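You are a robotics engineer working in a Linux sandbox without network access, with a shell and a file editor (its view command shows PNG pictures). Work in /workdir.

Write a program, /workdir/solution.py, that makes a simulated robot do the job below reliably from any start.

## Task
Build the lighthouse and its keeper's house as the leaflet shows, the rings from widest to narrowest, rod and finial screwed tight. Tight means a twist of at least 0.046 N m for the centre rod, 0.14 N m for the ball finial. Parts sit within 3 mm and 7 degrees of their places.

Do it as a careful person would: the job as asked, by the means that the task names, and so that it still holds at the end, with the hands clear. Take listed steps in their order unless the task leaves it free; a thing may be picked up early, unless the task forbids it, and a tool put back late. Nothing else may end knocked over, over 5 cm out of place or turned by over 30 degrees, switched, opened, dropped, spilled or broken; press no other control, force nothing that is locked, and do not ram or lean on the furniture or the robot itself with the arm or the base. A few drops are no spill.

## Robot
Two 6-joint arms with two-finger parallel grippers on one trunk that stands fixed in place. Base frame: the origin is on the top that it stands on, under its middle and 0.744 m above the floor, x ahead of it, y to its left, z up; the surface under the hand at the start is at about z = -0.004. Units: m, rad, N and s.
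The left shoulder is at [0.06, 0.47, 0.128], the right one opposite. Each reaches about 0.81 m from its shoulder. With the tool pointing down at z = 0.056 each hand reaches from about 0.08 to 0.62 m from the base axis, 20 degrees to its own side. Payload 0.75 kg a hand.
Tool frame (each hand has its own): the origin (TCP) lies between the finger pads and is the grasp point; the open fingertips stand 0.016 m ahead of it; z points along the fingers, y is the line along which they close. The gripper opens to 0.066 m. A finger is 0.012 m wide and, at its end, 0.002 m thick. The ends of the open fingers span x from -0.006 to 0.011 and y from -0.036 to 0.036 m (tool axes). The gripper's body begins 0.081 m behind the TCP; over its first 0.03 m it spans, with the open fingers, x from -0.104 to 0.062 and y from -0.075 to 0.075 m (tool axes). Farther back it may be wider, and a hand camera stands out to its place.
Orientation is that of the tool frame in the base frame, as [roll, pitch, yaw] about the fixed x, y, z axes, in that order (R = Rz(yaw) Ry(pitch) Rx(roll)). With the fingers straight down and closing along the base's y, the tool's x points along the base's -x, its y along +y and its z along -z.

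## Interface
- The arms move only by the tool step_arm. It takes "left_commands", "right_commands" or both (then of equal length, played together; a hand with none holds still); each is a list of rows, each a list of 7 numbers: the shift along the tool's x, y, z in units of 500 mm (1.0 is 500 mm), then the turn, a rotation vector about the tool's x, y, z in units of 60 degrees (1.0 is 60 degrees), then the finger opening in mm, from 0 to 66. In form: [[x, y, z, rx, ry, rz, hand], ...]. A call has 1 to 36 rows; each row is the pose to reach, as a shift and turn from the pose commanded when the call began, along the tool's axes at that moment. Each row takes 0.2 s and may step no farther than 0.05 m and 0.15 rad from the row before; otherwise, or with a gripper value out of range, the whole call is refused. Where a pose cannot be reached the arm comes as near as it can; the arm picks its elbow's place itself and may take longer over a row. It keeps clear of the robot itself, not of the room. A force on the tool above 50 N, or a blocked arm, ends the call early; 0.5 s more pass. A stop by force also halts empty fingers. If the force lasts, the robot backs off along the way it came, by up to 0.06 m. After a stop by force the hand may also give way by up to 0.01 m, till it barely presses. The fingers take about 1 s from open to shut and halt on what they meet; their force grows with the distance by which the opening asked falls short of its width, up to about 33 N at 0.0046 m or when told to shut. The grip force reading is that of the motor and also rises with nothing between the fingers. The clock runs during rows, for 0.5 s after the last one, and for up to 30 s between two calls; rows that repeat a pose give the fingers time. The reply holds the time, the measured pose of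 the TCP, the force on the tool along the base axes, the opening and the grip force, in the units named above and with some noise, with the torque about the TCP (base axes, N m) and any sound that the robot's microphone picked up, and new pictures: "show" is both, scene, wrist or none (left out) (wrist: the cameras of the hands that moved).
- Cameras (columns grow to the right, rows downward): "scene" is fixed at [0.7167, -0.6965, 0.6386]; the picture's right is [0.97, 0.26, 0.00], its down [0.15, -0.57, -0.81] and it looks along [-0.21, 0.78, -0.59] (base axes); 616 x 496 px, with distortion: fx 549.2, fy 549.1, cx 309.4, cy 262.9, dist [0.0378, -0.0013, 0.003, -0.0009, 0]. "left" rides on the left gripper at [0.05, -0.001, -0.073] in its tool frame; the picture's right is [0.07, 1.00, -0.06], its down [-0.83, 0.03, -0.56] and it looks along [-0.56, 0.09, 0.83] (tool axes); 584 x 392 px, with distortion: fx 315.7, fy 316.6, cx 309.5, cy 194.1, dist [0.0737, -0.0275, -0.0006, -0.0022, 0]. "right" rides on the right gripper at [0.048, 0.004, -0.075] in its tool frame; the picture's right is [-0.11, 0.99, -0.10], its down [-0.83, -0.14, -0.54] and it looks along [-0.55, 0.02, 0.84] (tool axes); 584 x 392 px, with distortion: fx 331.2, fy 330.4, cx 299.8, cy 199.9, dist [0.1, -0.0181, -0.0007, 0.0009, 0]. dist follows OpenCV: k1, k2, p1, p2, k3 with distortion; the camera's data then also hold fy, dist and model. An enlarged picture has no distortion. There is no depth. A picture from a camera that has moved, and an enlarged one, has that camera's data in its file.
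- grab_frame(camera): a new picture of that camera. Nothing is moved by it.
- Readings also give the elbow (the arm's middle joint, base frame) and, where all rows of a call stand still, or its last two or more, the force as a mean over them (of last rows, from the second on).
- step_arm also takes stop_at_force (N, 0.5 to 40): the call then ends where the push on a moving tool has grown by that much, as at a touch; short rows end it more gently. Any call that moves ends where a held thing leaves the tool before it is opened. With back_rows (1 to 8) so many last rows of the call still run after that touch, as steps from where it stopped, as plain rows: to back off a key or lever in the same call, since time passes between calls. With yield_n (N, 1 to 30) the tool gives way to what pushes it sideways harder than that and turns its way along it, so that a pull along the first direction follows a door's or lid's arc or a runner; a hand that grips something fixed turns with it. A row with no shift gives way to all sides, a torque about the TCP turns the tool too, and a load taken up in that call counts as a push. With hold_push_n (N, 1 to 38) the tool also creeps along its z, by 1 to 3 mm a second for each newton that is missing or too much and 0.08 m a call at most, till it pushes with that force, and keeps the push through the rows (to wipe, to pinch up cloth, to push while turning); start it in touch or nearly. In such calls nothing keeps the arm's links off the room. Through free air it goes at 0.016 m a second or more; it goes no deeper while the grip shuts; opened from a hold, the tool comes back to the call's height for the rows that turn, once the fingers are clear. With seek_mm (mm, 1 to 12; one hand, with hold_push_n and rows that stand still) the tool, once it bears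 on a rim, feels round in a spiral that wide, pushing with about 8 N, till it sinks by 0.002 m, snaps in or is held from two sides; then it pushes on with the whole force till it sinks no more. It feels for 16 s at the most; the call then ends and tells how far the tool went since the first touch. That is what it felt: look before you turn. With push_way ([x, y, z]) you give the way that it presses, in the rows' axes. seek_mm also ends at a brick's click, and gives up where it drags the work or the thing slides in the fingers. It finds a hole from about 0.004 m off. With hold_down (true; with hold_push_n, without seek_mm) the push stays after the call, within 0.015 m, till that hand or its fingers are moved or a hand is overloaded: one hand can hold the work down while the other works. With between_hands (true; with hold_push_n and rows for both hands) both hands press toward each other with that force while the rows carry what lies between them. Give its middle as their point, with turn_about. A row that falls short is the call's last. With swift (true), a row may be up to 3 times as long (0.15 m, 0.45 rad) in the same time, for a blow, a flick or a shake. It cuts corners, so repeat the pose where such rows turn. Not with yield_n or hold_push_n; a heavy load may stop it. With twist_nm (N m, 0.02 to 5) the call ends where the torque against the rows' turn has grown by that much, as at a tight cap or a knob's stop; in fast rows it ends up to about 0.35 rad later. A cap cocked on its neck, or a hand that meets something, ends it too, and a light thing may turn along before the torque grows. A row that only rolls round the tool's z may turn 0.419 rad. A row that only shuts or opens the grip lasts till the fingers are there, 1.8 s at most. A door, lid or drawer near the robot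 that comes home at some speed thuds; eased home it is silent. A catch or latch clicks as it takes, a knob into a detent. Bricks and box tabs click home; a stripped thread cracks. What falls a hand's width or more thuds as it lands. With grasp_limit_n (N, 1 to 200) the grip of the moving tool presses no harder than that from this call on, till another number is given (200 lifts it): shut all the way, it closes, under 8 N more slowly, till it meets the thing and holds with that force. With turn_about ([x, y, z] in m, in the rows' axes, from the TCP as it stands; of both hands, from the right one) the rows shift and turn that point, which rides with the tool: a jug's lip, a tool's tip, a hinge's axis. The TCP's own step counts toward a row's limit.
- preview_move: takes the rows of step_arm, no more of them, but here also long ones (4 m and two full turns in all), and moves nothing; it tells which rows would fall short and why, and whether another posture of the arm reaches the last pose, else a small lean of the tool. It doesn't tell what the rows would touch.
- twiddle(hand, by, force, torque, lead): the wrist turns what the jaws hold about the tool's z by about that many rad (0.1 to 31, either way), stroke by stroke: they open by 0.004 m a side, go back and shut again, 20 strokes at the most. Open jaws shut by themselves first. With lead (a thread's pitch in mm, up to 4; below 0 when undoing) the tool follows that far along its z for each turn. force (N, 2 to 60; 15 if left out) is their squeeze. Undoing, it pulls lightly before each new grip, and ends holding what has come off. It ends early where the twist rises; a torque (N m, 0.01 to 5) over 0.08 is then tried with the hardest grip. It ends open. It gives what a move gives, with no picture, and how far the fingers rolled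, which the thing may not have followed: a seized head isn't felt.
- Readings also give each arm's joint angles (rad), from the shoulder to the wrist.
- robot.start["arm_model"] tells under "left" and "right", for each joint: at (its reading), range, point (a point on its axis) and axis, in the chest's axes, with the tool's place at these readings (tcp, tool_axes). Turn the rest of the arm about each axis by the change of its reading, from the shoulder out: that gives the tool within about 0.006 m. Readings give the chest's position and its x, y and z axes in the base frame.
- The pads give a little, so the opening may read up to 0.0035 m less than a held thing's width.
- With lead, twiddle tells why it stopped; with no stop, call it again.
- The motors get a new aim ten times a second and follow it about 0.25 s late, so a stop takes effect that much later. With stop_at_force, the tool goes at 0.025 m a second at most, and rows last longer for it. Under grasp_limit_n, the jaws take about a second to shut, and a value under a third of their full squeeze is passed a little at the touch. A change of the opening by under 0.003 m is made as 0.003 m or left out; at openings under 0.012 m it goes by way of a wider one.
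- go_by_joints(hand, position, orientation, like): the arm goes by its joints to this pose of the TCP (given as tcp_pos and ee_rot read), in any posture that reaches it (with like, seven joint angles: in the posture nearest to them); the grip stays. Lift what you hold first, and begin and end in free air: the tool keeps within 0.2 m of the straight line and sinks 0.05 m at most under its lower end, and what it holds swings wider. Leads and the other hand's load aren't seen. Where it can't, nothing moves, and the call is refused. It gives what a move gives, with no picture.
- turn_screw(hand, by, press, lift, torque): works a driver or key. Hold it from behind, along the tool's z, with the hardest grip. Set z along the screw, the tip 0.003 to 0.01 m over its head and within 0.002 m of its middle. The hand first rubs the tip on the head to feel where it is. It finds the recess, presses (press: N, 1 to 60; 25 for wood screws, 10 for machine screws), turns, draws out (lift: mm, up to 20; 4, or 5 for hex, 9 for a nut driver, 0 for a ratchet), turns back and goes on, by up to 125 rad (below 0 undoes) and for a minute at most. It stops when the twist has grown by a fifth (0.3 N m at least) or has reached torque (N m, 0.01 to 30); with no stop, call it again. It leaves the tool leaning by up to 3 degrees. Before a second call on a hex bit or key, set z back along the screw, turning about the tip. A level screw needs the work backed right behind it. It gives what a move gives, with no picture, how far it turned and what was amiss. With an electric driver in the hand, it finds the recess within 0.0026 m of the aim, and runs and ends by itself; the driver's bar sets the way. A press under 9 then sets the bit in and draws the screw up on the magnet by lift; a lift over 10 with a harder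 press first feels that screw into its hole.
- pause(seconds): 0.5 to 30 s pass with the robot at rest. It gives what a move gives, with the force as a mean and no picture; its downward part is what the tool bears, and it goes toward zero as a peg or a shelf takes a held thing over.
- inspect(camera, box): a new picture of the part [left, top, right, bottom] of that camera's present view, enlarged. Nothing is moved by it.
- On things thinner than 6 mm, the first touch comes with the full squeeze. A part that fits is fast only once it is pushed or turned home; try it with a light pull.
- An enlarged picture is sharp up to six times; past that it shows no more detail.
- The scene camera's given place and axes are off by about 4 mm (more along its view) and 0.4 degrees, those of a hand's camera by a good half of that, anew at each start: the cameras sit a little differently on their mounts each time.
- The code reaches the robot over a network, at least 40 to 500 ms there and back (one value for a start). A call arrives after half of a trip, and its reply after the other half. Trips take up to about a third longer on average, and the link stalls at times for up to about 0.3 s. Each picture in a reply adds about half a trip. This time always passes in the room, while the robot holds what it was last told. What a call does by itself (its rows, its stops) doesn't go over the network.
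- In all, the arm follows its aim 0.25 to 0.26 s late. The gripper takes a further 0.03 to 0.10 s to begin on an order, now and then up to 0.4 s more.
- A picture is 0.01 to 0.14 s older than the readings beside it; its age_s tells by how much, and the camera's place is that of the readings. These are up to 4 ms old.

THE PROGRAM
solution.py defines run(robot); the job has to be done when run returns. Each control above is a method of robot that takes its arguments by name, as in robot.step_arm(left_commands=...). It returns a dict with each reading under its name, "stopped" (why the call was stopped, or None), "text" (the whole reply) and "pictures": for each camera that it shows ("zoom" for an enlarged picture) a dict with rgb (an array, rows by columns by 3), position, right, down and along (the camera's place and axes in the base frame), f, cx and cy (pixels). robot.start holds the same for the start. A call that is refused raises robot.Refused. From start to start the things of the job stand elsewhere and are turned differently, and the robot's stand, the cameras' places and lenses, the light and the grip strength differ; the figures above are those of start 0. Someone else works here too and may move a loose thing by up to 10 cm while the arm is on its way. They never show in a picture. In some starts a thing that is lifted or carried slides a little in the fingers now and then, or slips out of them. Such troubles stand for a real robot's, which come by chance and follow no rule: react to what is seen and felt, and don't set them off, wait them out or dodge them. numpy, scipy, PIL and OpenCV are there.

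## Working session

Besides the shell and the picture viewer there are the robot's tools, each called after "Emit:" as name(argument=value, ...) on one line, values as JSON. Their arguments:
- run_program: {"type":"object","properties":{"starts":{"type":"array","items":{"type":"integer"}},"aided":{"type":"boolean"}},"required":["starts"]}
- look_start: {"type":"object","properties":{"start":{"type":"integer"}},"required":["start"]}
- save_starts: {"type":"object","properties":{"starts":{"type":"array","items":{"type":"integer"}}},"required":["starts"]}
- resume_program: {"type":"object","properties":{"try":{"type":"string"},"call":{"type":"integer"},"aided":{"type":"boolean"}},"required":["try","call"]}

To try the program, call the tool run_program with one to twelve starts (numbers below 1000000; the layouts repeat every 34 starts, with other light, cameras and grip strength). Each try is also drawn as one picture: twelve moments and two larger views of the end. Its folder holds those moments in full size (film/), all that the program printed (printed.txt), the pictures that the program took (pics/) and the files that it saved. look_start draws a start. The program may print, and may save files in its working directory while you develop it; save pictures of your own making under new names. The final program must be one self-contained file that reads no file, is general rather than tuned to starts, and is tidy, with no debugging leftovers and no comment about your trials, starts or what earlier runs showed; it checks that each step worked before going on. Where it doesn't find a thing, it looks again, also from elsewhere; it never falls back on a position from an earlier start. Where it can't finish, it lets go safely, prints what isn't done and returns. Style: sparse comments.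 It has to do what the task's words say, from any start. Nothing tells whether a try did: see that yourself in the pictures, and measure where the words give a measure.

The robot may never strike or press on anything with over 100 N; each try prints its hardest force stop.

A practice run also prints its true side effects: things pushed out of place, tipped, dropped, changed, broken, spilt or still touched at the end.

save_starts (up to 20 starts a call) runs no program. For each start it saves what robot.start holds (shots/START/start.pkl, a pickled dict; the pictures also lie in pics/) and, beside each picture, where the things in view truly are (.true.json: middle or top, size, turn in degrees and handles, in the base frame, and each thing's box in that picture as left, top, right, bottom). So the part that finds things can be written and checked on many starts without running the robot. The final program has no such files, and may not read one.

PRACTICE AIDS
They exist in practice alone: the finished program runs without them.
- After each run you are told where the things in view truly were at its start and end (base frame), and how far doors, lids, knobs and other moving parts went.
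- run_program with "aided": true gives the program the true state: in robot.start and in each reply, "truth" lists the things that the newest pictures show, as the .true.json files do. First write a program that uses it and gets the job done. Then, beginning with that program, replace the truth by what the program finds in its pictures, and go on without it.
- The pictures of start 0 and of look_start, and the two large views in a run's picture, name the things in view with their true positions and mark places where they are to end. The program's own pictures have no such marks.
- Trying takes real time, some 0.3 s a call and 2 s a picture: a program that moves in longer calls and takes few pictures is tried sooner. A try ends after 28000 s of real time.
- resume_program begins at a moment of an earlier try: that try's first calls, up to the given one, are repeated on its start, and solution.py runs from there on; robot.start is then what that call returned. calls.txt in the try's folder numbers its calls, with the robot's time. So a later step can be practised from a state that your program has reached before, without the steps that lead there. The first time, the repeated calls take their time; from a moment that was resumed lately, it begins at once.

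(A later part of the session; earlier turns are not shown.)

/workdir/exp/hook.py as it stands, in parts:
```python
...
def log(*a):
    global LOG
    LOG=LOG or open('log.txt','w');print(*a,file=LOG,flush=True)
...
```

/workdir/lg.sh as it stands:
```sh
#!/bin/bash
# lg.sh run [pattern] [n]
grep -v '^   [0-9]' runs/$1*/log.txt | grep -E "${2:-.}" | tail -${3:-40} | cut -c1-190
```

Emit:
run_program(starts=[114,115,116,117,118,119,120,121], aided=true)

```text
start 114: the program ran to its end; ended at 2273 s after 1074 calls; force stops 0; side effects: none; picture: runs/027_start114/film.png
truly, at the start (base frame, m): rock base middle [0.451, 0.069, 0.014], turned 115.0 degrees; tower ring middle [0.59, -0.343, 0.008], turned -67.0 degrees; tower ring middle [0.388, 0.211, 0.011], turned 180.0 degrees; tower ring middle [0.354, 0.398, 0.011], turned 89.0 degrees; tower ring middle [0.596, -0.147, 0.011], turned 0.0 degrees; tower ring middle [0.423, -0.2, 0.011], turned 96.0 degrees; tower ring middle [0.7, -0.105, 0.009], turned -7.0 degrees; tower ring middle [0.361, 0.288, 0.011], turned -107.0 degrees; gallery middle [0.443, -0.262, 0.008], turned 25.0 degrees; beacon lens middle [0.656, 0.009, 0.01], turned -104.0 degrees; lamp glazing middle [0.44, 0.445, 0.014], turned -30.0 degrees; tower roof middle [0.714, -0.183, 0.006], turned -110.0 degrees; keeper house middle [0.256, 0.306, 0.013], turned 143.0 degrees; house roof middle [0.439, -0.124, 0.013], turned 116.0 degrees; chimney middle [0.55, 0.368, 0.01], turned 146.0 degrees; toy spruce middle [0.629, -0.243, 0.028], turned -45.0 degrees
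truly, at the end (base frame, m): rock base middle [0.445, 0.075, 0.014], turned 119.0 degrees; tower ring middle [0.419, 0.122, 0.028], turned 57.0 degrees; tower ring middle [0.419, 0.122, 0.051], turned -161.0 degrees; tower ring middle [0.419, 0.123, 0.074], turned -70.0 degrees; tower ring middle [0.419, 0.122, 0.096], turned -2.0 degrees; tower ring middle [0.419, 0.122, 0.119], turned 96.0 degrees; tower ring middle [0.419, 0.122, 0.142], turned 3.0 degrees; tower ring middle [0.418, 0.122, 0.165], turned 151.0 degrees; gallery middle [0.419, 0.122, 0.185], turned -22.0 degrees; beacon lens middle [0.419, 0.122, 0.195], turned -32.0 degrees; lamp glazing middle [0.419, 0.122, 0.196], turned -164.0 degrees; tower roof middle [0.419, 0.122, 0.219], turned -54.0 degrees; keeper house middle [0.47, 0.053, 0.036], turned -61.0 degrees; house roof middle [0.47, 0.054, 0.061], turned 119.0 degrees; chimney middle [0.47, 0.054, 0.077], turned 89.0 degrees; toy spruce middle [0.461, -0.014, 0.045], turned -46.0 degrees
chimney: the chimney does not go on

start 115: the program ran to its end; ended at 2784 s after 1491 calls; force stops 0; side effects: lh finial is still touched; picture: runs/027_start115/film.png
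truly, at the start (base frame, m): rock base middle [0.404, 0.067, 0.018], turned 98.0 degrees; tower ring middle [0.368, 0.404, 0.015], turned -113.0 degrees; tower ring middle [0.256, 0.304, 0.009], turned -117.0 degrees; tower ring middle [0.49, -0.246, 0.015], turned -49.0 degrees; tower ring middle [0.347, -0.193, 0.015], turned 115.0 degrees; tower ring middle [0.576, 0.103, 0.015], turned -151.0 degrees; tower ring middle [0.563, -0.224, 0.015], turned 56.0 degrees; tower ring middle [0.494, 0.48, 0.012], turned -45.0 degrees; gallery middle [0.36, -0.126, 0.012], turned 68.0 degrees; beacon lens middle [0.478, 0.407, 0.013], turned 33.0 degrees; lamp glazing middle [0.353, 0.258, 0.018], turned 94.0 degrees; tower roof middle [0.602, 0.026, 0.012], turned 107.0 degrees; keeper house middle [0.27, 0.376, 0.02], turned -147.0 degrees; house roof middle [0.318, -0.315, 0.011], turned -85.0 degrees; chimney middle [0.582, 0.268, 0.013], turned -105.0 degrees; toy spruce middle [0.395, -0.338, 0.032], turned 0.0 degrees
truly, at the end (base frame, m): rock base middle [0.4, 0.065, 0.018], turned 102.0 degrees; tower ring middle [0.389, 0.117, 0.032], turned -132.0 degrees; tower ring middle [0.389, 0.117, 0.054], turned -86.0 degrees; tower ring middle [0.389, 0.117, 0.076], turned -61.0 degrees; tower ring middle [0.389, 0.117, 0.099], turned 61.0 degrees; tower ring middle [0.389, 0.117, 0.121], turned 166.0 degrees; tower ring middle [0.389, 0.117, 0.144], turned 44.0 degrees; tower ring middle [0.389, 0.117, 0.167], turned 156.0 degrees; gallery middle [0.389, 0.117, 0.186], turned 86.0 degrees; beacon lens middle [0.389, 0.117, 0.197], turned 72.0 degrees; lamp glazing middle [0.389, 0.117, 0.198], turned 161.0 degrees; tower roof middle [0.389, 0.117, 0.22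], turned 107.0 degrees; keeper house middle [0.417, 0.036, 0.039], turned -78.0 degrees; house roof middle [0.417, 0.036, 0.064], turned 102.0 degrees; chimney middle [0.417, 0.036, 0.08], turned 164.0 degrees; toy spruce middle [0.39, -0.024, 0.049], turned -80.0 degrees
roof: no clear way for the left arm
finial: lost sight of the finial
finial: lost sight of the finial
finial: the finial does not go on
finial: the finial does not go on
finial: the finial does not go on
finial: the finial does not go on
finial: the finial does not go on
finial: the finial does not go on
finial: the finial does not go on
finial: the finial sits badly in the hand

start 116: the program ran to its end; ended at 3019 s after 1333 calls; force stops 0; side effects: lh rock is still touched; lh finial is still touched; picture: runs/027_start116/film.png
truly, at the start (base frame, m): rock base middle [0.422, 0.043, 0.015], turned 101.0 degrees; tower ring middle [0.618, -0.313, 0.012], turned -56.0 degrees; tower ring middle [0.646, -0.176, 0.012], turned -48.0 degrees; tower ring middle [0.454, -0.214, 0.012], turned 54.0 degrees; tower ring middle [0.376, 0.209, 0.012], turned -117.0 degrees; tower ring middle [0.603, 0.105, 0.012], turned -4.0 degrees; tower ring middle [0.662, -0.071, 0.01], turned 100.0 degrees; tower ring middle [0.401, 0.393, 0.012], turned 157.0 degrees; gallery middle [0.427, -0.11, 0.009], turned 142.0 degrees; beacon lens middle [0.469, 0.435, 0.011], turned -30.0 degrees; lamp glazing middle [0.24, 0.329, 0.009], turned -18.0 degrees; tower roof middle [0.443, 0.3, 0.009], turned -6.0 degrees; keeper house middle [0.314, 0.387, 0.019], turned -126.0 degrees; house roof middle [0.38, -0.331, 0.009], turned -89.0 degrees; chimney middle [0.565, 0.313, 0.011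], turned -151.0 degrees; toy spruce middle [0.48, -0.309, 0.029], turned -119.0 degrees
truly, at the end (base frame, m): rock base middle [0.333, 0.131, 0.015], turned 113.0 degrees; tower ring middle [0.313, 0.179, 0.029], turned -31.0 degrees; tower ring middle [0.313, 0.179, 0.051], turned -31.0 degrees; tower ring middle [0.313, 0.179, 0.073], turned 45.0 degrees; tower ring middle [0.313, 0.179, 0.095], turned -51.0 degrees; tower ring middle [0.313, 0.179, 0.118], turned -25.0 degrees; tower ring middle [0.313, 0.179, 0.14], turned 154.0 degrees; tower ring middle [0.313, 0.179, 0.162], turned -151.0 degrees; gallery middle [0.313, 0.179, 0.182], turned 110.0 degrees; beacon lens middle [0.313, 0.179, 0.192], turned -10.0 degrees; lamp glazing middle [0.314, 0.179, 0.193], turned 100.0 degrees; tower roof middle [0.313, 0.179, 0.215], turned 44.0 degrees; keeper house middle [0.356, 0.106, 0.036], turned -67.0 degrees; house roof middle [0.356, 0.106, 0.061], turned -67.0 degrees; chimney middle [0.356, 0.106, 0.076], turned -143.0 degrees; toy spruce middle [0.341, 0.043, 0.045], turned 174.0 degrees
rod: the rod has moved out of reach
ring 3: lost sight of the ring 3
ring 3: the right arm was stopped on its way
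ring 3: lost sight of the ring 3
finial: the finial has moved out of reach
finial: the left arm was stopped on its way
finial: the left arm was stopped on its way
finial: the left arm was stopped on its way
finial: the left arm was stopped on its way
finial: the left arm was stopped on its way
finial: the left arm was stopped on its way
finial: the left arm was stopped on its way
finial: the left arm was stopped on its way
finial: the left arm was stopped on its way

start 117: the program ran to its end; ended at 2633 s after 1156 calls; force stops 0; side effects: none; picture: runs/027_start117/film.png
truly, at the start (base frame, m): rock base middle [0.435, -0.012, 0.01], turned 99.0 degrees; tower ring middle [0.708, -0.288, 0.005], turned -53.0 degrees; tower ring middle [0.319, 0.293, 0.001], turned 15.0 degrees; tower ring middle [0.378, -0.31, 0.001], turned -137.0 degrees; tower ring middle [0.616, 0.333, 0.007], turned 17.0 degrees; tower ring middle [0.525, -0.16, 0.007], turned 161.0 degrees; tower ring middle [0.433, 0.158, 0.007], turned -73.0 degrees; tower ring middle [0.611, -0.213, 0.007], turned -129.0 degrees; gallery middle [0.412, -0.206, 0.004], turned 157.0 degrees; beacon lens middle [0.557, 0.044, 0.006], turned 140.0 degrees; lamp glazing middle [0.639, 0.177, 0.01], turned -113.0 degrees; tower roof middle [0.564, -0.332, 0.004], turned 12.0 degrees; keeper house middle [0.403, 0.249, 0.015], turned 18.0 degrees; house roof middle [0.458, -0.34, 0.009], turned -9.0 degrees; chimney middle [0.481, 0.302, 0.006], turned 140.0 degrees; toy spruce middle [0.65, -0.408, 0.018], turned -56.0 degrees
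truly, at the end (base frame, m): rock base middle [0.427, 0.0, 0.01], turned 101.0 degrees; tower ring middle [0.417, 0.051, 0.024], turned -25.0 degrees; tower ring middle [0.417, 0.051, 0.046], turned 115.0 degrees; tower ring middle [0.418, 0.051, 0.069], turned 145.0 degrees; tower ring middle [0.417, 0.051, 0.091], turned 12.0 degrees; tower ring middle [0.417, 0.052, 0.114], turned 142.0 degrees; tower ring middle [0.417, 0.051, 0.136], turned -34.0 degrees; tower ring middle [0.417, 0.051, 0.159], turned -63.0 degrees; gallery middle [0.417, 0.052, 0.179], turned 77.0 degrees; beacon lens middle [0.417, 0.051, 0.189], turned 170.0 degrees; lamp glazing middle [0.416, 0.052, 0.19], turned -139.0 degrees; tower roof middle [0.418, 0.051, 0.212], turned 116.0 degrees; keeper house middle [0.443, -0.03, 0.031], turned 101.0 degrees; house roof middle [0.443, -0.03, 0.056], turned -79.0 degrees; chimney middle [0.443, -0.03, 0.072], turned 156.0 degrees; toy spruce middle [0.415, -0.089, 0.041], turned -42.0 degrees
house: lost sight of the house
ring 1: the right arm was stopped on its way
ring 1: lost sight of the ring 1
lens: no clear way for the left arm
finial: the left arm was stopped on its way

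start 118: the program ran to its end; ended at 2443 s after 1233 calls; force stops 0; side effects: none; picture: runs/027_start118/film.png
truly, at the start (base frame, m): rock base middle [0.465, -0.039, 0.014], turned 75.0 degrees; tower ring middle [0.516, -0.369, 0.011], turned 82.0 degrees; tower ring middle [0.481, 0.256, 0.011], turned -31.0 degrees; tower ring middle [0.325, -0.322, 0.006], turned 146.0 degrees; tower ring middle [0.411, 0.134, 0.011], turned -173.0 degrees; tower ring middle [0.492, -0.209, 0.011], turned -54.0 degrees; tower ring middle [0.421, -0.285, 0.011], turned 13.0 degrees; tower ring middle [0.644, 0.123, 0.011], turned -165.0 degrees; gallery middle [0.408, -0.202, 0.009], turned -29.0 degrees; beacon lens middle [0.561, 0.34, 0.01], turned -127.0 degrees; lamp glazing middle [0.339, 0.233, 0.009], turned 38.0 degrees; tower roof middle [0.643, -0.247, 0.009], turned 119.0 degrees; keeper house middle [0.395, 0.299, 0.019], turned 95.0 degrees; house roof middle [0.338, -0.42, 0.012], turned 130.0 degrees; chimney middle [0.645, 0.034, 0.01], turned 51.0 degrees; toy spruce middle [0.66, -0.342, 0.023], turned -26.0 degrees
truly, at the end (base frame, m): rock base middle [0.451, -0.019, 0.014], turned 82.0 degrees; tower ring middle [0.458, 0.033, 0.028], turned 7.0 degrees; tower ring middle [0.459, 0.033, 0.051], turned -10.0 degrees; tower ring middle [0.458, 0.033, 0.074], turned 82.0 degrees; tower ring middle [0.458, 0.034, 0.097], turned -101.0 degrees; tower ring middle [0.458, 0.033, 0.119], turned -92.0 degrees; tower ring middle [0.459, 0.033, 0.142], turned -50.0 degrees; tower ring middle [0.458, 0.033, 0.165], turned 166.0 degrees; gallery middle [0.458, 0.033, 0.184], turned -92.0 degrees; beacon lens middle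 [0.458, 0.033, 0.195], turned 162.0 degrees; lamp glazing middle [0.458, 0.033, 0.196], turned 131.0 degrees; tower roof middle [0.458, 0.033, 0.218], turned 118.0 degrees; keeper house middle [0.458, -0.053, 0.036], turned 82.0 degrees; house roof middle [0.458, -0.053, 0.061], turned -98.0 degrees; chimney middle [0.458, -0.054, 0.077], turned 2.0 degrees; toy spruce middle [0.411, -0.1, 0.046], turned -16.0 degrees
ring 2: lost sight of the ring 2
finial: the finial has moved out of reach
finial: the finial has moved out of reach
finial: the finial has moved out of reach
finial: the finial has moved out of reach
finial: the finial has moved out of reach

start 119: the program ran to its end; ended at 2299 s after 1120 calls; force stops 0; side effects: none; picture: runs/027_start119/film.png
truly, at the start (base frame, m): rock base middle [0.44, 0.05, 0.013], turned 92.0 degrees; tower ring middle [0.445, -0.282, 0.011], turned 130.0 degrees; tower ring middle [0.239, 0.369, 0.005], turned -165.0 degrees; tower ring middle [0.455, -0.209, 0.011], turned 15.0 degrees; tower ring middle [0.563, 0.392, 0.011], turned -130.0 degrees; tower ring middle [0.627, 0.001, 0.011], turned -145.0 degrees; tower ring middle [0.397, -0.354, 0.008], turned -44.0 degrees; tower ring middle [0.566, 0.25, 0.011], turned 93.0 degrees; gallery middle [0.343, -0.236, 0.002], turned 56.0 degrees; beacon lens middle [0.584, 0.175, 0.009], turned 95.0 degrees; lamp glazing middle [0.275, 0.289, 0.008], turned 166.0 degrees; tower roof middle [0.539, -0.101, 0.008], turned -70.0 degrees; keeper house middle [0.347, 0.243, 0.018], turned -151.0 degrees; house roof middle [0.525, -0.195, 0.013], turned 50.0 degrees; chimney middle [0.491, 0.377, 0.009], turned 126.0 degrees; toy spruce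 middle [0.649, -0.225, 0.027], turned -120.0 degrees
truly, at the end (base frame, m): rock base middle [0.426, 0.068, 0.013], turned 92.0 degrees; tower ring middle [0.424, 0.12, 0.027], turned 92.0 degrees; tower ring middle [0.424, 0.12, 0.05], turned -12.0 degrees; tower ring middle [0.424, 0.12, 0.072], turned -26.0 degrees; tower ring middle [0.424, 0.12, 0.094], turned 162.0 degrees; tower ring middle [0.424, 0.12, 0.116], turned -118.0 degrees; tower ring middle [0.424, 0.12, 0.138], turned -106.0 degrees; tower ring middle [0.424, 0.12, 0.161], turned 19.0 degrees; gallery middle [0.424, 0.12, 0.18], turned 1.0 degrees; beacon lens middle [0.424, 0.12, 0.191], turned 103.0 degrees; lamp glazing middle [0.424, 0.12, 0.191], turned 48.0 degrees; tower roof middle [0.424, 0.12, 0.213], turned -98.0 degrees; keeper house middle [0.438, 0.037, 0.035], turned 92.0 degrees; house roof middle [0.438, 0.037, 0.059], turned 93.0 degrees; chimney middle [0.438, 0.037, 0.075], turned 38.0 degrees; toy spruce middle [0.402, -0.017, 0.044], turned -126.0 degrees
ring 2: no clear way for the left arm
finial: the left arm was stopped on its way
finial: the left arm was stopped on its way

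start 120: the program ran to its end; ended at 2668 s after 1170 calls; force stops 0; side effects: none; picture: runs/027_start120/film.png
truly, at the start (base frame, m): rock base middle [0.419, 0.037, 0.018], turned 88.0 degrees; tower ring middle [0.43, -0.345, 0.016], turned 70.0 degrees; tower ring middle [0.395, 0.29, 0.016], turned 3.0 degrees; tower ring middle [0.36, -0.27, 0.01], turned 56.0 degrees; tower ring middle [0.537, -0.139, 0.016], turned -14.0 degrees; tower ring middle [0.305, 0.218, 0.016], turned 54.0 degrees; tower ring middle [0.607, -0.207, 0.016], turned 0.0 degrees; tower ring middle [0.326, 0.413, 0.016], turned -124.0 degrees; gallery middle [0.406, -0.158, 0.013], turned -18.0 degrees; beacon lens middle [0.452, 0.382, 0.014], turned 73.0 degrees; lamp glazing middle [0.229, 0.262, 0.013], turned -142.0 degrees; tower roof middle [0.55, -0.367, 0.013], turned 69.0 degrees; keeper house middle [0.282, 0.318, 0.023], turned -156.0 degrees; house roof middle [0.623, 0.026, 0.018], turned 73.0 degrees; chimney middle [0.529, 0.331, 0.014], turned -26.0 degrees; toy spruce middle [0.48, -0.276, 0.033], turned -51.0 degrees
truly, at the end (base frame, m): rock base middle [0.425, 0.046, 0.018], turned 82.0 degrees; tower ring middle [0.433, 0.1, 0.033], turned 21.0 degrees; tower ring middle [0.432, 0.101, 0.057], turned -74.0 degrees; tower ring middle [0.433, 0.101, 0.08], turned 24.0 degrees; tower ring middle [0.433, 0.1, 0.104], turned -40.0 degrees; tower ring middle [0.433, 0.101, 0.127], turned 111.0 degrees; tower ring middle [0.432, 0.101, 0.15], turned -14.0 degrees; tower ring middle [0.433, 0.101, 0.174], turned 102.0 degrees; gallery middle [0.432, 0.101, 0.194], turned -80.0 degrees; beacon lens middle [0.432, 0.101,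 0.206], turned -38.0 degrees; lamp glazing middle [0.432, 0.102, 0.206], turned -37.0 degrees; tower roof middle [0.432, 0.101, 0.23], turned 42.0 degrees; keeper house middle [0.432, 0.011, 0.041], turned -98.0 degrees; house roof middle [0.433, 0.011, 0.067], turned 82.0 degrees; chimney middle [0.433, 0.011, 0.084], turned -136.0 degrees; toy spruce middle [0.384, -0.037, 0.051], turned -56.0 degrees
finial: the finial has moved out of reach
finial: the finial has moved out of reach

start 121: the program ran to its end; ended at 2561 s after 1167 calls; force stops 0; side effects: none; picture: runs/027_start121/film.png
truly, at the start (base frame, m): rock base middle [0.471, 0.061, 0.01], turned 98.0 degrees; tower ring middle [0.407, 0.221, 0.007], turned -17.0 degrees; tower ring middle [0.602, -0.253, 0.007], turned 18.0 degrees; tower ring middle [0.347, -0.187, 0.002], turned 134.0 degrees; tower ring middle [0.636, 0.295, 0.007], turned -46.0 degrees; tower ring middle [0.643, -0.192, 0.007], turned 67.0 degrees; tower ring middle [0.488, -0.309, 0.007], turned 119.0 degrees; tower ring middle [0.587, 0.218, 0.007], turned -96.0 degrees; gallery middle [0.41, -0.285, 0.005], turned 102.0 degrees; beacon lens middle [0.627, 0.368, 0.006], turned 130.0 degrees; lamp glazing middle [0.36, 0.341, 0.008], turned 73.0 degrees; tower roof middle [0.571, -0.344, 0.005], turned -47.0 degrees; keeper house middle [0.427, 0.31, 0.015], turned -108.0 degrees; house roof middle [0.384, -0.09, 0.01], turned -42.0 degrees; chimney middle [0.451, 0.369, 0.006], turned -132.0 degrees; toy spruce middle [0.663, -0.261, 0.025], turned 14.0 degrees
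truly, at the end (base frame, m): rock base middle [0.474, 0.071, 0.01], turned 96.0 degrees; tower ring middle [0.469, 0.124, 0.025], turned -3.0 degrees; tower ring middle [0.468, 0.124, 0.048], turned -9.0 degrees; tower ring middle [0.468, 0.124, 0.071], turned 23.0 degrees; tower ring middle [0.468, 0.125, 0.094], turned -116.0 degrees; tower ring middle [0.468, 0.125, 0.117], turned 104.0 degrees; tower ring middle [0.468, 0.125, 0.14], turned 59.0 degrees; tower ring middle [0.468, 0.125, 0.164], turned -85.0 degrees; gallery middle [0.468, 0.125, 0.184], turned 163.0 degrees; beacon lens middle [0.468, 0.125, 0.195], turned 144.0 degrees; lamp glazing middle [0.467, 0.124, 0.195], turned 160.0 degrees; tower roof middle [0.468, 0.125, 0.218], turned -36.0 degrees; keeper house middle [0.489, 0.04, 0.033], turned -84.0 degrees; house roof middle [0.489, 0.04, 0.058], turned -84.0 degrees; chimney middle [0.489, 0.04, 0.074], turned 121.0 degrees; toy spruce middle [0.455, -0.019, 0.042], turned 64.0 degrees
ring 5: the ring 5 sits badly in the hand
```

```bash
cd /workdir; for s in 114 115 116 117 118 119 120 121; do echo == $s; ./lg.sh 027_start$s 'FINISHED|TURNER|^!' 14 | cut -c1-170 | uniq -f3; done
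```

```text
== 114
#345 t524 r679 TURNER left 324 lean 0 brace [-2.9 -4.  17.1]
!   [538 step_arm]  heard: thud
#906 t1759 r3812 TURNER left 186 lean 20 brace [-4.6 -8.  15.3]
#1074 t2273 r9106 FINISHED
== 115
#280 t525 r654 TURNER left 330 lean 0 brace [-1.1 -0.7 19.3]
== 116
#1149 t2400 r9692 TURNER left 324 lean 0 brace [ 8.   3.3 20.2]
!   [1155 step_arm] stopped in row 30 (left hand): the held thing left the tool; the commanded pose is now the measured one 
#1175 t2483 r10240 TURNER left 324 lean 0 brace [ 6.4  3.7 22.9]
!   [1181 step_arm] stopped in row 31 (left hand): the held thing left the tool; the commanded pose is now the measured one 
#1201 t2567 r10818 TURNER left 324 lean 0 brace [ 5.9 -0.3 22.5]
!   [1207 step_arm] stopped in row 35 (left hand): the held thing left the tool; the commanded pose is now the measured one 
#1227 t2654 r11500 TURNER left 330 lean 0 brace [ 0.9 -0.6 19.9]
!   [1233 step_arm] stopped in row 26 (left hand): the held thing left the tool; the commanded pose is now the measured one 
#1253 t2739 r11986 TURNER left 324 lean 0 brace [-15.3 -19.3  20.1]
!   [1270 step_arm] stopped in row 18 (left hand): the held thing left the tool; the commanded pose is now the measured one 
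#1291 t2870 r12988 TURNER left 324 lean 0 brace [ 7.8  1.8 24.4]
!   [1307 step_arm] stopped in row 30 (left hand): the held thing left the tool; the commanded pose is now the measured one 
#1327 t2991 r13785 TURNER left 330 lean 0 brace [-2.9 -7.  25.2]
!   [1333 step_arm] stopped in row 36 (left hand): the held thing left the tool; the commanded pose is now the measured one 
== 117
#310 t555 r670 TURNER left 150 lean 40 brace [-7.6 -3.3 18.7]
!   [486 step_arm] stopped in row 6 (right hand): the held thing left the tool; the commanded pose is now the measured one 
#963 t1999 r4172 TURNER left 150 lean 50 brace [-10.4  -4.4  17.8]
!   [1102 step_arm] stopped in row 32 (left hand): the held thing left the tool; the commanded pose is now the measured one 
#1121 t2521 r9229 TURNER left 156 lean 40 brace [-5.9 -3.7 18.6]
#1156 t2632 r10678 FINISHED
== 118
#290 t410 r514 TURNER left 108 lean 50 brace [-1.4 -2.3 18. ]
#912 t1630 r4527 TURNER left 120 lean 60 brace [ 5.3 -0.6 21.7]
#993 t1829 r6002 TURNER left 120 lean 60 brace [-6.5 -4.8 17.7]
#1106 t2109 r8455 TURNER left 120 lean 60 brace [-6.5 -4.7 18.6]
#1123 t2157 r8670 TURNER left 120 lean 60 brace [ 3.2 -1.2 20.8]
!   [1148 step_arm]  the left forearm leant on something, up to 8 N
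!   [1150 step_arm]  the left forearm leant on something, up to 14 N
#1187 t2324 r9993 TURNER left 120 lean 60 brace [ 6.9  0.9 22.8]
#1233 t2443 r11389 FINISHED
== 119
#292 t444 r578 TURNER left 180 lean 30 brace [-5.1 -4.4 17.4]
#868 t1606 r3331 TURNER left 174 lean 50 brace [-8.  -5.4 16. ]
!   [1001 step_arm] stopped in row 33 (left hand): the held thing left the tool; the commanded pose is now the measured one 
#1021 t2033 r6780 TURNER left 180 lean 40 brace [ 1.2  0.4 16.3]
!   [1042 step_arm] stopped in row 20 (left hand): the held thing left the tool; the commanded pose is now the measured one 
#1062 t2146 r7635 TURNER left 186 lean 10 brace [-5.6 -6.7 17.5]
#1120 t2299 r8682 FINISHED
== 120
#343 t587 r741 TURNER left 174 lean 50 brace [-13.3  -9.9  12.8]
#962 t2047 r4912 TURNER left 168 lean 60 brace [-6.9 -6.1 16.4]
#1124 t2537 r8754 TURNER left 168 lean 50 brace [ 3.7  1.7 18. ]
#1170 t2668 r10467 FINISHED
== 121
#321 t503 r669 TURNER left 162 lean 40 brace [-15.3 -12.6  15.3]
#1000 t2032 r4935 TURNER left 156 lean 50 brace [ 8.4  6.1 20.5]
#1167 t2561 r9310 FINISHED
```

View /workdir/runs/027_start114/film.png

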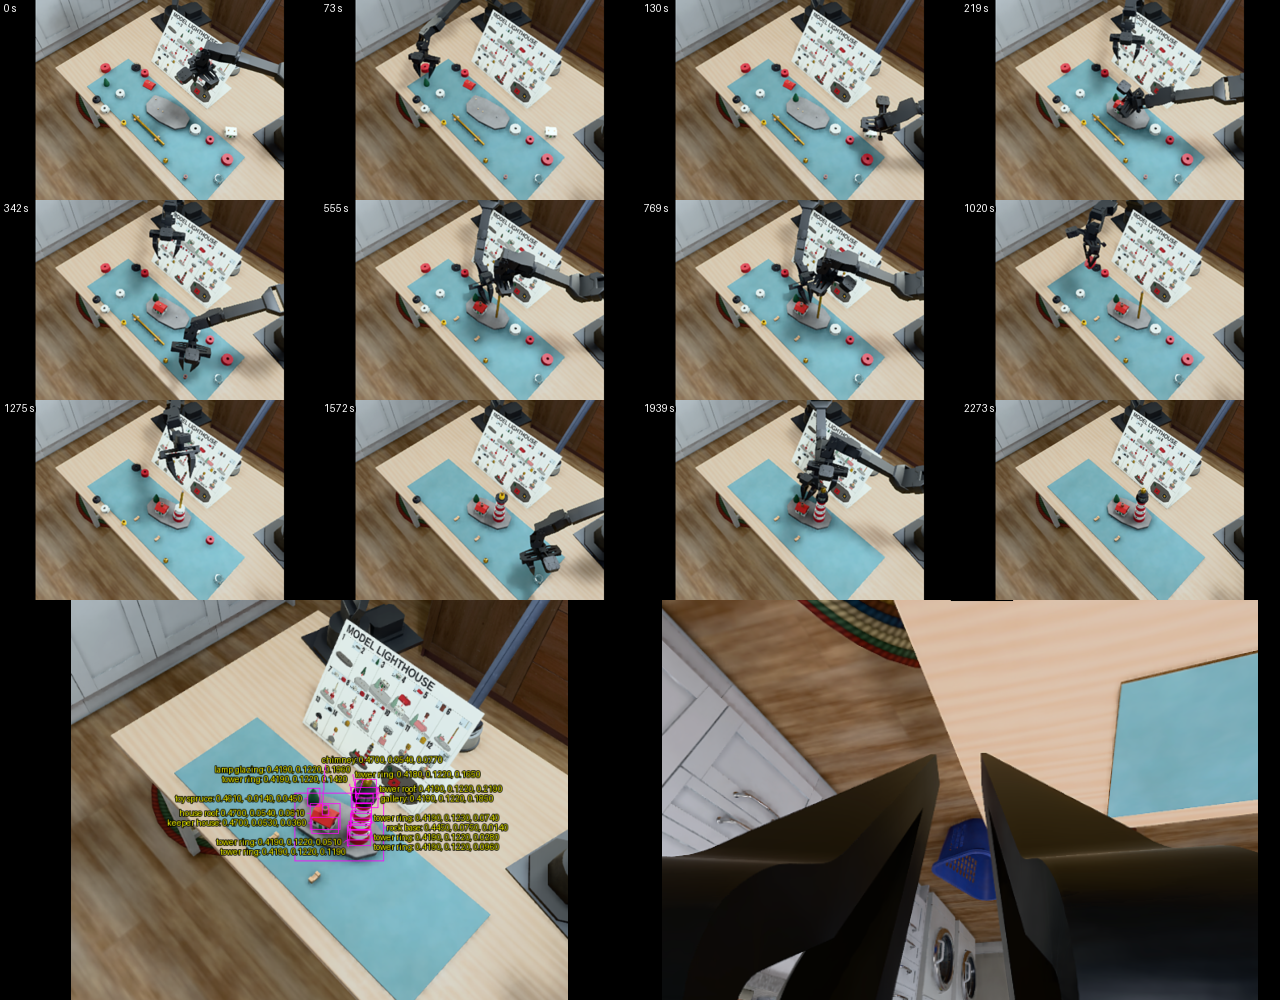

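```bash
cd /workdir && cat > st.sh <<'E'
#!/bin/bash
# strokes of a run, one line each
grep -v '^   [0-9]' runs/$1/log.txt | grep -E 'stroke|TURNER|SETB|^!|STEP (rod|fin)|DONE (rod|fin)' | awk '/^    [0-9]+ stroke/{a=$0;sub(/^ +[0-9]+ stroke/,"",a);next}{print $0 a;a=""}' | cut -c1-130
E
chmod +x st.sh; ./st.sh 027_start114; ./st.sh 027_start116 | head -50
```

```text
#232 t322 r390 SETBACK the chimney does not go on < step fit thread
#301 t412 r512 STEP rod
#345 t524 r679 TURNER left 324 lean 0 brace [-2.9 -4.  17.1]
#356 t556 r753 stroke 8 tz 0.02 [0.4 0.  6.2] tilt 0.1 rock [455.8  74.3] 114.9 
#367 t589 r827 stroke 8 tz 0.01 [0.4 0.2 5.5] tilt 0.0 rock [454.9  75.6] 115.5 
#378 t622 r933 stroke 8 tz 0.02 [0.6 0.2 4.6] tilt 0.1 rock [454.8  76.5] 116.1 
#389 t655 r1104 stroke 8 tz 0.01 [0.8 0.4 3.7] tilt 0.1 rock [454.   77.2] 116.6 
#400 t688 r1257 stroke 8 tz 0.04 [0.4 0.1 3.4] tilt 0.1 rock [453.2  78.3] 117.0 
#411 t721 r1414 stroke 8 tz 0.06 [0.3 0.  2.8] tilt 0.1 rock [452.9  78.7] 117.1 
#422 t755 r1576 stroke 8 tz 0.04 [-0.  -0.1  2.2] tilt 0.2 rock [452.4  79.4] 117.1 
#433 t788 r1744 stroke 8 tz 0.06 [-0.  -0.1  1.5] tilt 0.1 rock [452.2  79.7] 117.2 
#444 t822 r1909 stroke 8 tz 0.10 [-0.  -0.1  1. ] tilt 0.2 rock [451.9  79.9] 117.2 
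#455 t855 r2072 stroke 8 tz 0.10 [-0.1 -0.   0.6] tilt 0.2 rock [451.6  80.8] 117.6 
#466 t888 r2227 stroke 8 tz 0.11 [0.  0.1 0.3] tilt 0.2 rock [451.3  80.9] 117.7 
#477 t921 r2380 stroke 8 tz 0.11 [0.  0.2 0.1] tilt 0.3 rock [451.1  81. ] 117.8 
#488 t953 r2536 stroke 200 tz 0.20 [ 0.1  0.2 -0.1] tilt 0.3 rock [450.8  81.3] 117.8 
#493 t966 r2588 DONE rod [-0. -0.  0.] rock [451.1  80.6] 117.8
!   [538 step_arm]  heard: thud
#864 t1669 r3559 STEP finial
#906 t1759 r3812 TURNER left 186 lean 20 brace [-4.6 -8.  15.3]
#913 t1781 r4037 stroke 8 tz 0.23 [0.  0.2 6.4] tilt 0.6 rock [447.3  79.7] 118.3 
#920 t1802 r4278 stroke 8 tz 0.20 [0.2 0.1 6.1] tilt 0.6 rock [447.6  79.2] 118.2 
#927 t1824 r4496 stroke 8 tz -0.03 [0.3 0.1 5.7] tilt 0.7 rock [447.4  79.3] 118.0 
#934 t1846 r4690 stroke 8 tz 0.18 [0.3 0.  5.2] tilt 0.9 rock [447.   79.3] 118.0 
#941 t1867 r4876 stroke 8 tz 0.20 [ 0.4 -0.2  4.7] tilt 0.9 rock [447.   79.1] 117.9 
#948 t1888 r5052 stroke 8 tz 0.18 [ 0.4 -0.2  4.2] tilt 1.0 rock [446.7  79.1] 117.9 
#955 t1909 r5216 stroke 8 tz 0.21 [ 0.4 -0.1  3.8] tilt 1.2 rock [446.6  79. ] 117.8 
#962 t1931 r5369 stroke 8 tz 0.15 [ 0.4 -0.1  3.3] tilt 1.3 rock [446.7  79. ] 117.6 
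#969 t1953 r5545 stroke 8 tz 0.21 [ 0.4 -0.1  2.8] tilt 1.3 rock [446.7  79.1] 117.5 
#976 t1974 r5755 stroke 8 tz 0.23 [ 0.4 -0.1  2.3] tilt 1.5 rock [446.5  79.2] 117.4 
#983 t1996 r5968 stroke 8 tz 0.21 [ 0.4 -0.1  1.9] tilt 1.8 rock [446.2  79.3] 117.2 
#990 t2018 r6169 stroke 8 tz 0.12 [ 0.4 -0.1  1.5] tilt 2.1 rock [446.4  79.3] 117.2 
#997 t2039 r6366 stroke 8 tz 0.20 [ 0.4 -0.1  1. ] tilt 2.3 rock [446.3  79.2] 117.0 
#1004 t2061 r6544 stroke 8 tz 0.17 [ 0.3 -0.2  0.5] tilt 2.5 rock [446.5  79. ] 117.1 
#1011 t2082 r6791 stroke 8 tz 0.30 [ 0.4 -0.1  0.1] tilt 2.4 rock [446.1  79.2] 117.2 
#1018 t2103 r7092 stroke 8 tz 0.25 [ 0.4  0.  -0.1] tilt 2.6 rock [446.2  79. ] 116.9 
#1025 t2124 r7397 stroke 8 tz 0.04 [ 0.2  0.1 -0.4] tilt 2.7 rock [446.3  78.9] 116.9 
#1032 t2146 r7672 stroke 8 tz 0.24 [ 0.2  0.2 -0.5] tilt 2.9 rock [446.2  79.1] 116.8 
#1039 t2167 r7962 stroke 8 tz 0.24 [ 0.1  0.3 -0.7] tilt 2.7 rock [446.2  79.1] 116.8 
#1046 t2189 r8245 stroke 8 tz 0.24 [ 0.1  0.5 -0.9] tilt 2.7 rock [446.5  79.4] 117.1 
#1053 t2210 r8542 stroke 8 tz 0.25 [ 0.   0.6 -0.9] tilt 2.5 rock [446.3  79.4] 117.1 
#1060 t2230 r8787 stroke 200 tz 0.57 [-0.1  0.6 -1.1] tilt 2.5 rock [446.9  79.5] 117.5 
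#1067 t2250 r9029 stroke 200 tz 0.50 [-0.2  0.6 -1.2] tilt 2.6 rock [447.   79.8] 117.9 
#1072 t2259 r9098 DONE finial [-0.  0.  0.] rock [446.9  80.6] 118.5
#223 t330 r387 STEP rod
#272 t447 r563 TURNER left 192 lean 50 brace [ 3.5  2.3 18.2]
#281 t474 r638 stroke 8 tz 0.33 [0.1 0.2 4.9] tilt 0.6 rock [422.8  42.4] 101.2 
#290 t502 r725 stroke 8 tz 0.28 [0.  0.1 5. ] tilt 0.5 rock [424.   41.5] 100.6 
#299 t529 r870 stroke 8 tz 0.25 [-0.2 -0.1  4.6] tilt 0.4 rock [425.2  40.3] 100.0 
#308 t558 r1034 stroke 8 tz 0.12 [-0.2 -0.1  4.4] tilt 0.3 rock [426.2  39.7] 99.5 
#317 t586 r1179 stroke 8 tz 0.27 [-0.4 -0.2  4. ] tilt 0.5 rock [426.6  39.8] 99.3 
#326 t614 r1317 stroke 8 tz 0.24 [-0.5 -0.3  3.7] tilt 0.5 rock [427.8  40.3] 98.7 
#335 t642 r1460 stroke 8 tz 0.26 [-0.7 -0.3  3.5] tilt 0.6 rock [428.4  40.3] 98.2 
#344 t670 r1614 stroke 8 tz 0.12 [-0.8 -0.4  3.2] tilt 0.4 rock [429.7  39.1] 97.6 
#344 t670 r1614 SETBACK the rod has moved out of reach < step screw stroke stroke sweep sweep
#346 t676 r1637 STEP rod
#361 t728 r1717 TURNER left 330 lean 0 brace [ 8.7  4.5 22.4]
#371 t760 r1834 stroke 8 tz 0.03 [0.1 0.5 1. ] tilt 0.7 rock [421.9  46.1] 101.2 
#382 t794 r2050 stroke 8 tz 0.12 [0.1 0.2 0.5] tilt 0.3 rock [421.5  45. ] 101.0 
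#392 t828 r2213 stroke 8 tz 0.08 [0.3 0.  0.9] tilt 0.5 rock [420.5  46.2] 100.4 
#403 t860 r2418 stroke 200 tz 0.20 [0.1 0.1 0.4] tilt 0.3 rock [420.8  46.3] 101.0 
#408 t874 r2462 DONE rod [ 0. -0.  0.] rock [421.4  46. ] 101.2
#507 t1044 r2708 SETBACK lost sight of the ring 3 < step take take
!   [532 step_arm] stopped in row 5 (right hand): the held thing left the tool; the commanded pose is now the measured one 
#532 t1088 r2758 SETBACK the right arm was stopped on its way < step fit carry travel follow send
#533 t1092 r2761 SETBACK lost sight of the ring 3 < 
#866 t1654 r3640 STEP finial
#918 t1763 r3923 TURNER left 186 lean 50 brace [ 5.1  5.5 13.2]
#928 t1790 r4228 stroke 8 tz 0.28 [-0.4  0.3  4.4] tilt 0.8 rock [421.4  46.2] 100.5 
#938 t1817 r4523 stroke 8 tz 0.31 [-0.2  0.1  4.4] tilt 1.0 rock [421.7  47. ] 100.2 
#948 t1844 r4796 stroke 8 tz 0.23 [-0.4  0.   3.7] tilt 1.3 rock [420.6  49.5] 97.5 
#953 t1860 r4934 SETBACK the finial has moved out of reach < step screw stroke stroke sweep sweep
#956 t1868 r4974 STEP finial
#971 t1914 r5125 TURNER left 180 lean 40 brace [-5.8 -4.7 17.5]
#980 t1937 r5293 stroke 8 tz 0.28 [-0.6  0.1  2.8] tilt 1.1 rock [423.5  50.2] 98.4 
#989 t1960 r5462 stroke 8 tz 0.28 [-0.7  0.   2.3] tilt 1.5 rock [423.7  50.1] 98.4 
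#998 t1984 r5660 stroke 8 tz 0.27 [-0.6  0.   1.5] tilt 1.7 rock [423.9  50.6] 98.3 
#1007 t2008 r5886 stroke 8 tz 0.24 [-0.7  0.1  1. ] tilt 1.8 rock [424.   50.9] 97.9 
#1016 t2031 r6097 stroke 8 tz 0.24 [-0.6  0.1  0.7] tilt 2.2 rock [424.   50.7] 97.8 
#1025 t2055 r6313 stroke 8 tz 0.27 [-0.6  0.1  0.3] tilt 2.0 rock [423.9  50.7] 97.4 
#1034 t2079 r6523 stroke 8 tz 0.20 [-0.5  0.  -0.2] tilt 2.1 rock [424.5  50.8] 97.9 
#1043 t2102 r6729 stroke 8 tz 0.27 [-0.4  0.  -0.6] tilt 1.9 rock [425.1  50.8] 98.3 
#1052 t2126 r6971 stroke 8 tz 0.26 [-0.5  0.1 -0.9] tilt 1.7 rock [425.   50.8] 98.2 
#1061 t2150 r7299 stroke 8 tz 0.28 [-0.6  0.1 -1. ] tilt 1.9 rock [424.5  50.8] 97.6 
#1070 t2174 r7613 stroke 8 tz 0.29 [-0.6  0.1 -1.1] tilt 1.9 rock [423.7  51. ] 97.4 
#1079 t2196 r7918 stroke 200 tz 0.43 [-0.5  0.1 -1.1] tilt 1.7 rock [422.7  51. ] 95.9 
!   [1085 step_arm] stopped in row 20 (left hand): the held thing left the tool; the commanded pose is now the measured one 
#1085 t2215 r8092 SETBACK the left arm was stopped on its way < step screw stroke stroke sweep sweep follow send
#1088 t2223 r8143 STEP finial
#1105 t2273 r8366 TURNER left 186 lean 30 brace [-5.1 -3.8 18.1]
#1114 t2296 r8729 stroke 8 tz 0.22 [ 0.2 -0.1 -0.4] tilt 1.3 rock [415.1  58.2] 97.7 
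#1123 t2320 r9093 stroke 8 tz 0.29 [-0.4 -0.1 -1. ] tilt 1.3 rock [413.8  60.9] 98.0 
!   [1129 step_arm] stopped in row 28 (left hand): the held thing left the tool; the commanded pose is now the measured one 
#1129 t2341 r9382 SETBACK the left arm was stopped on its way < step screw stroke stroke sweep sweep follow send
```

```bash
cd /workdir && sed -n 925,950p runs/027_start114/calls.txt | cut -c1-100
```

```text
925 1822.5 s step_arm
926 1824.3 s step_arm
927 1824.4 s inspect
928 1832.4 s step_arm
929 1832.5 s inspect
930 1834.4 s step_arm
931 1836.6 s step_arm
932 1843.8 s step_arm
933 1845.7 s step_arm
934 1845.8 s inspect
935 1853.6 s step_arm
936 1853.7 s inspect
937 1855.6 s step_arm
938 1858.0 s step_arm
939 1865.2 s step_arm
940 1866.7 s step_arm
941 1866.8 s inspect
942 1874.5 s step_arm
943 1874.6 s inspect
944 1876.3 s step_arm
945 1879.0 s step_arm
946 1886.2 s step_arm
947 1888.0 s step_arm
948 1888.1 s inspect
949 1896.1 s step_arm
950 1896.2 s inspect
```

```bash
cd /workdir && awk '/^#1129/{f=1} /^#1201/{f=0} f' runs/027_start116/log.txt | grep -vE ' (ring [1-6]|spruce|roof|chimney|house|lens|rod|glazing|gallery) ' | cut -c1-130 | head -70; sed -n 1130,1160p runs/027_start116/calls.txt | tr '\n' ';' | sed 's/ s / /g'
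```

```text
#1129 t2341 r9382 SETBACK the left arm was stopped on its way < step screw stroke stroke sweep sweep follow send
#1132 t2350 r9454 STEP finial
   1133s cap      NO sh0.13 n100 su3 d[ 0.3 -0.2 -0.1  0.1  0.   0.4] err[2.4 6.7 0.2] tilt 0.1/0
   1133s finial   NO sh0.16 n43 su1 d[ 0.2  0.  -0.2 -0.   0.1  0.2] 
   1134l finial   sh1.00 n34 su9 d[-5.6 -3.9  1.7 -0.2  0.1 -0.8] 
   1134l cap      NO sh1.00 n9 su0 d[ 0.2 -0.   0.  -0.  -0.  -0.1] err[2.4 6.7 0.2] tilt 0.1/0
    1134 sits [-0.4 -0.  -1. ] tilt 1.1 rock [412.1  67.8] 97.8 
   1139r rock     MOVED sh0.70 n130 su5 d[-4.2 -6.3  3.1  0.3 -0.4  1.8] err[-4.3 -0.8  0.9] tilt 0.2/0
   1141r rock     sh0.97 n114 su17 d[-0.1 -1.8 -2.5 -0.5 -0.1  0.3] err[-2.9  1.2  0.9] tilt 0.2/0
   1145l finial   sh0.96 n72 su3 d[ 1.6  0.3 -0.4 -0.5 -1.   0.1] 
   1147l finial   sh0.98 n82 su1 d[ 0.7 -0.2  0.2 -0.5 -0.4 -0. ] 
   1149l finial   sh0.87 n78 su3 d[-0.7  2.1  1.7  0.3 -0.3  0.3] 
#1149 t2400 r9692 TURNER left 324 lean 0 brace [ 8.   3.3 20.2]
   1152l finial   sh0.96 n73 su5 d[ 0.2  3.2 -0.5  0.8  0.   0.3] 
!   [1155 step_arm] stopped in row 30 (left hand): the held thing left the tool; the commanded pose is now the measured one 
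#1155 t2425 r9979 SETBACK the left arm was stopped on its way < step screw stroke stroke sweep sweep follow send
#1158 t2432 r9986 STEP finial
   1159s cap      MOVED sh0.80 n89 su5 d[-14.9   8.5   0.   -0.   -0.1   4.4] err[-2.9  1.9  0.2] tilt 0.1/0
   1159s finial   sh1.00 n44 su2 d[-0.1  0.6  0.5 -0.1  0.  -2.2] 
   1160l cap      sh0.95 n63 su1 d[-0.8  0.7  1.6 -0.1 -0.1 -0. ] err[-2.9  2.1  0.2] tilt 0.1/0
   1160l rock     sh0.93 n54 su2 d[ 1.8  0.7 -0.1  0.1  0.   2.1] err[-2.3  2.5  0.8] tilt 0.2/0
   1160l finial   sh0.98 n43 su5 d[ 0.6 -0.1  0.3 -0.1 -0.1  0. ] 
    1160 sits [-0.4 -0.4 -0.2] tilt 1.4 rock [395.   72.8] 102.2 
   1165r rock     sh0.85 n110 su3 d[-1.8  0.4  0.9  0.   0.2  0.3] err[-2.3  2.4  0.8] tilt 0.2/0
   1167r rock     sh0.95 n121 su13 d[ 0.9 -1.3 -1.  -0.4 -0.3  0.3] err[-2.3  2.4  0.8] tilt 0.2/0
   1171l finial   sh0.96 n69 su1 d[ 0.3 -0.3 -0.2 -0.4 -0.4 -0.1] 
   1173l finial   sh0.93 n83 su1 d[ 0.1 -0.9 -0.3 -0.2 -0.2 -0.1] 
   1175l finial   sh0.91 n76 su2 d[-1.5  0.8  0.5  0.3  0.1 -0. ] 
#1175 t2483 r10240 TURNER left 324 lean 0 brace [ 6.4  3.7 22.9]
   1178l finial   sh0.90 n84 su5 d[-0.8  2.5 -0.9  0.8  0.2  0.1] 
!   [1181 step_arm] stopped in row 31 (left hand): the held thing left the tool; the commanded pose is now the measured one 
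#1181 t2508 r10501 SETBACK the left arm was stopped on its way < step screw stroke stroke sweep sweep follow send
#1184 t2516 r10515 STEP finial
   1185s cap      NO sh0.40 n98 su13 d[-0.5  0.6  0.2 -0.3 -0.1 -0. ] err[  7.4 -11.2  -0.1] tilt 0.1/0
   1185s finial   NO sh0.34 n42 su24 d[-1.   0.6  1.4 -0.  -0.2 -0. ] 
   1186l cap      MOVED sh0.67 n93 su6 d[-11.2  13.2   0.9  -0.2  -0.1   2.7] err[-3.8  1.9 -0.1] tilt 0.1/0
   1186l rock     sh0.91 n68 su2 d[-2.2 -0.2  0.5  0.1 -0.  -2.3] err[-3.1  1.3  0.6] tilt 0.2/0
   1186l finial   sh1.00 n42 su1 d[ 0.3 -0.   0.  -0.1 -0.4 -0. ] 
    1186 sits [-0.5 -0.7 -0.3] tilt 2.2 rock [383.6  80.7] 103.4 
   1191r rock     sh0.81 n111 su4 d[-0.2  0.7  0.4 -0.2  0.4 -0. ] err[-2.5  1.9  0.7] tilt 0.2/0
   1193r rock     sh0.92 n127 su9 d[ 0.9 -0.9 -0.7 -0.2 -0.2  0.4] err[-3.   1.4  0.6] tilt 0.2/0
   1197l finial   sh0.96 n69 su1 d[ 0.7 -0.1 -0.2 -0.4 -0.2 -0.1] 
   1199l finial   sh0.95 n82 su1 d[ 0.4 -0.4 -0.3 -0.2 -0.  -0.1] 
   1201l finial   sh0.95 n77 su3 d[-1.2  1.7  0.3  0.3  0.2  0.1] 
1130 2342.8 step_arm;1131 2346.4 step_arm;1132 2349.9 step_arm;1133 2350.1 inspect;1134 2350.5 inspect;1135 2371.0 step_arm;1136 2371.9 go_by_joints;1137 2374.2 step_arm;1138 2375.1 go_by_joints;1139 2375.3 inspect;1140 2379.8 step_arm;1141 2380.0 inspect;1142 2381.9 step_arm;1143 2383.6 step_arm;1144 2389.6 step_arm;1145 2389.7 inspect;1146 2392.1 step_arm;1147 2392.3 inspect;1148 2399.5 step_arm;1149 2399.7 inspect;1150 2407.8 step_arm;1151 2413.8 step_arm;1152 2414.0 inspect;1153 2415.8 step_arm;1154 2418.1 step_arm;1155 2424.9 step_arm;1156 2426.4 step_arm;1157 2428.9 step_arm;1158 2432.0 step_arm;1159 2432.2 inspect;1160 2432.7 inspect;
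```

```bash
cd /workdir && ls runs/027_start116/L11[3-6]* | xargs -n1 basename | tr '\n' ' '; cat mont.py | head -20
```

```text
L1133s.jpg L1134l.jpg L1139r.jpg L1141r.jpg L1145l.jpg L1147l.jpg L1149l.jpg L1152l.jpg L1159s.jpg L1160l.jpg L1165r.jpg L1167r.jpg import sys
from PIL import Image, ImageDraw
def mont(files,out,cols=3,scale=1.0):
    ims=[Image.open(f).convert('RGB') for f in files]
    if scale!=1: ims=[i.resize((int(i.width*scale),int(i.height*scale)),Image.LANCZOS) for i in ims]
    w=max(i.width for i in ims);h=max(i.height for i in ims)
    rows=(len(ims)+cols-1)//cols
    W=Image.new('RGB',(w*cols,h*rows))
    for k,i in enumerate(ims):
        W.paste(i,((k%cols)*w,(k//cols)*h))
        ImageDraw.Draw(W).text(((k%cols)*w+2,(k//cols)*h+2),files[k].split('/')[-1][:-4],fill=(255,0,255))
    W.save(out)
if __name__=='__main__':
    mont(sys.argv[4:],sys.argv[1],int(sys.argv[2]),float(sys.argv[3]))
```

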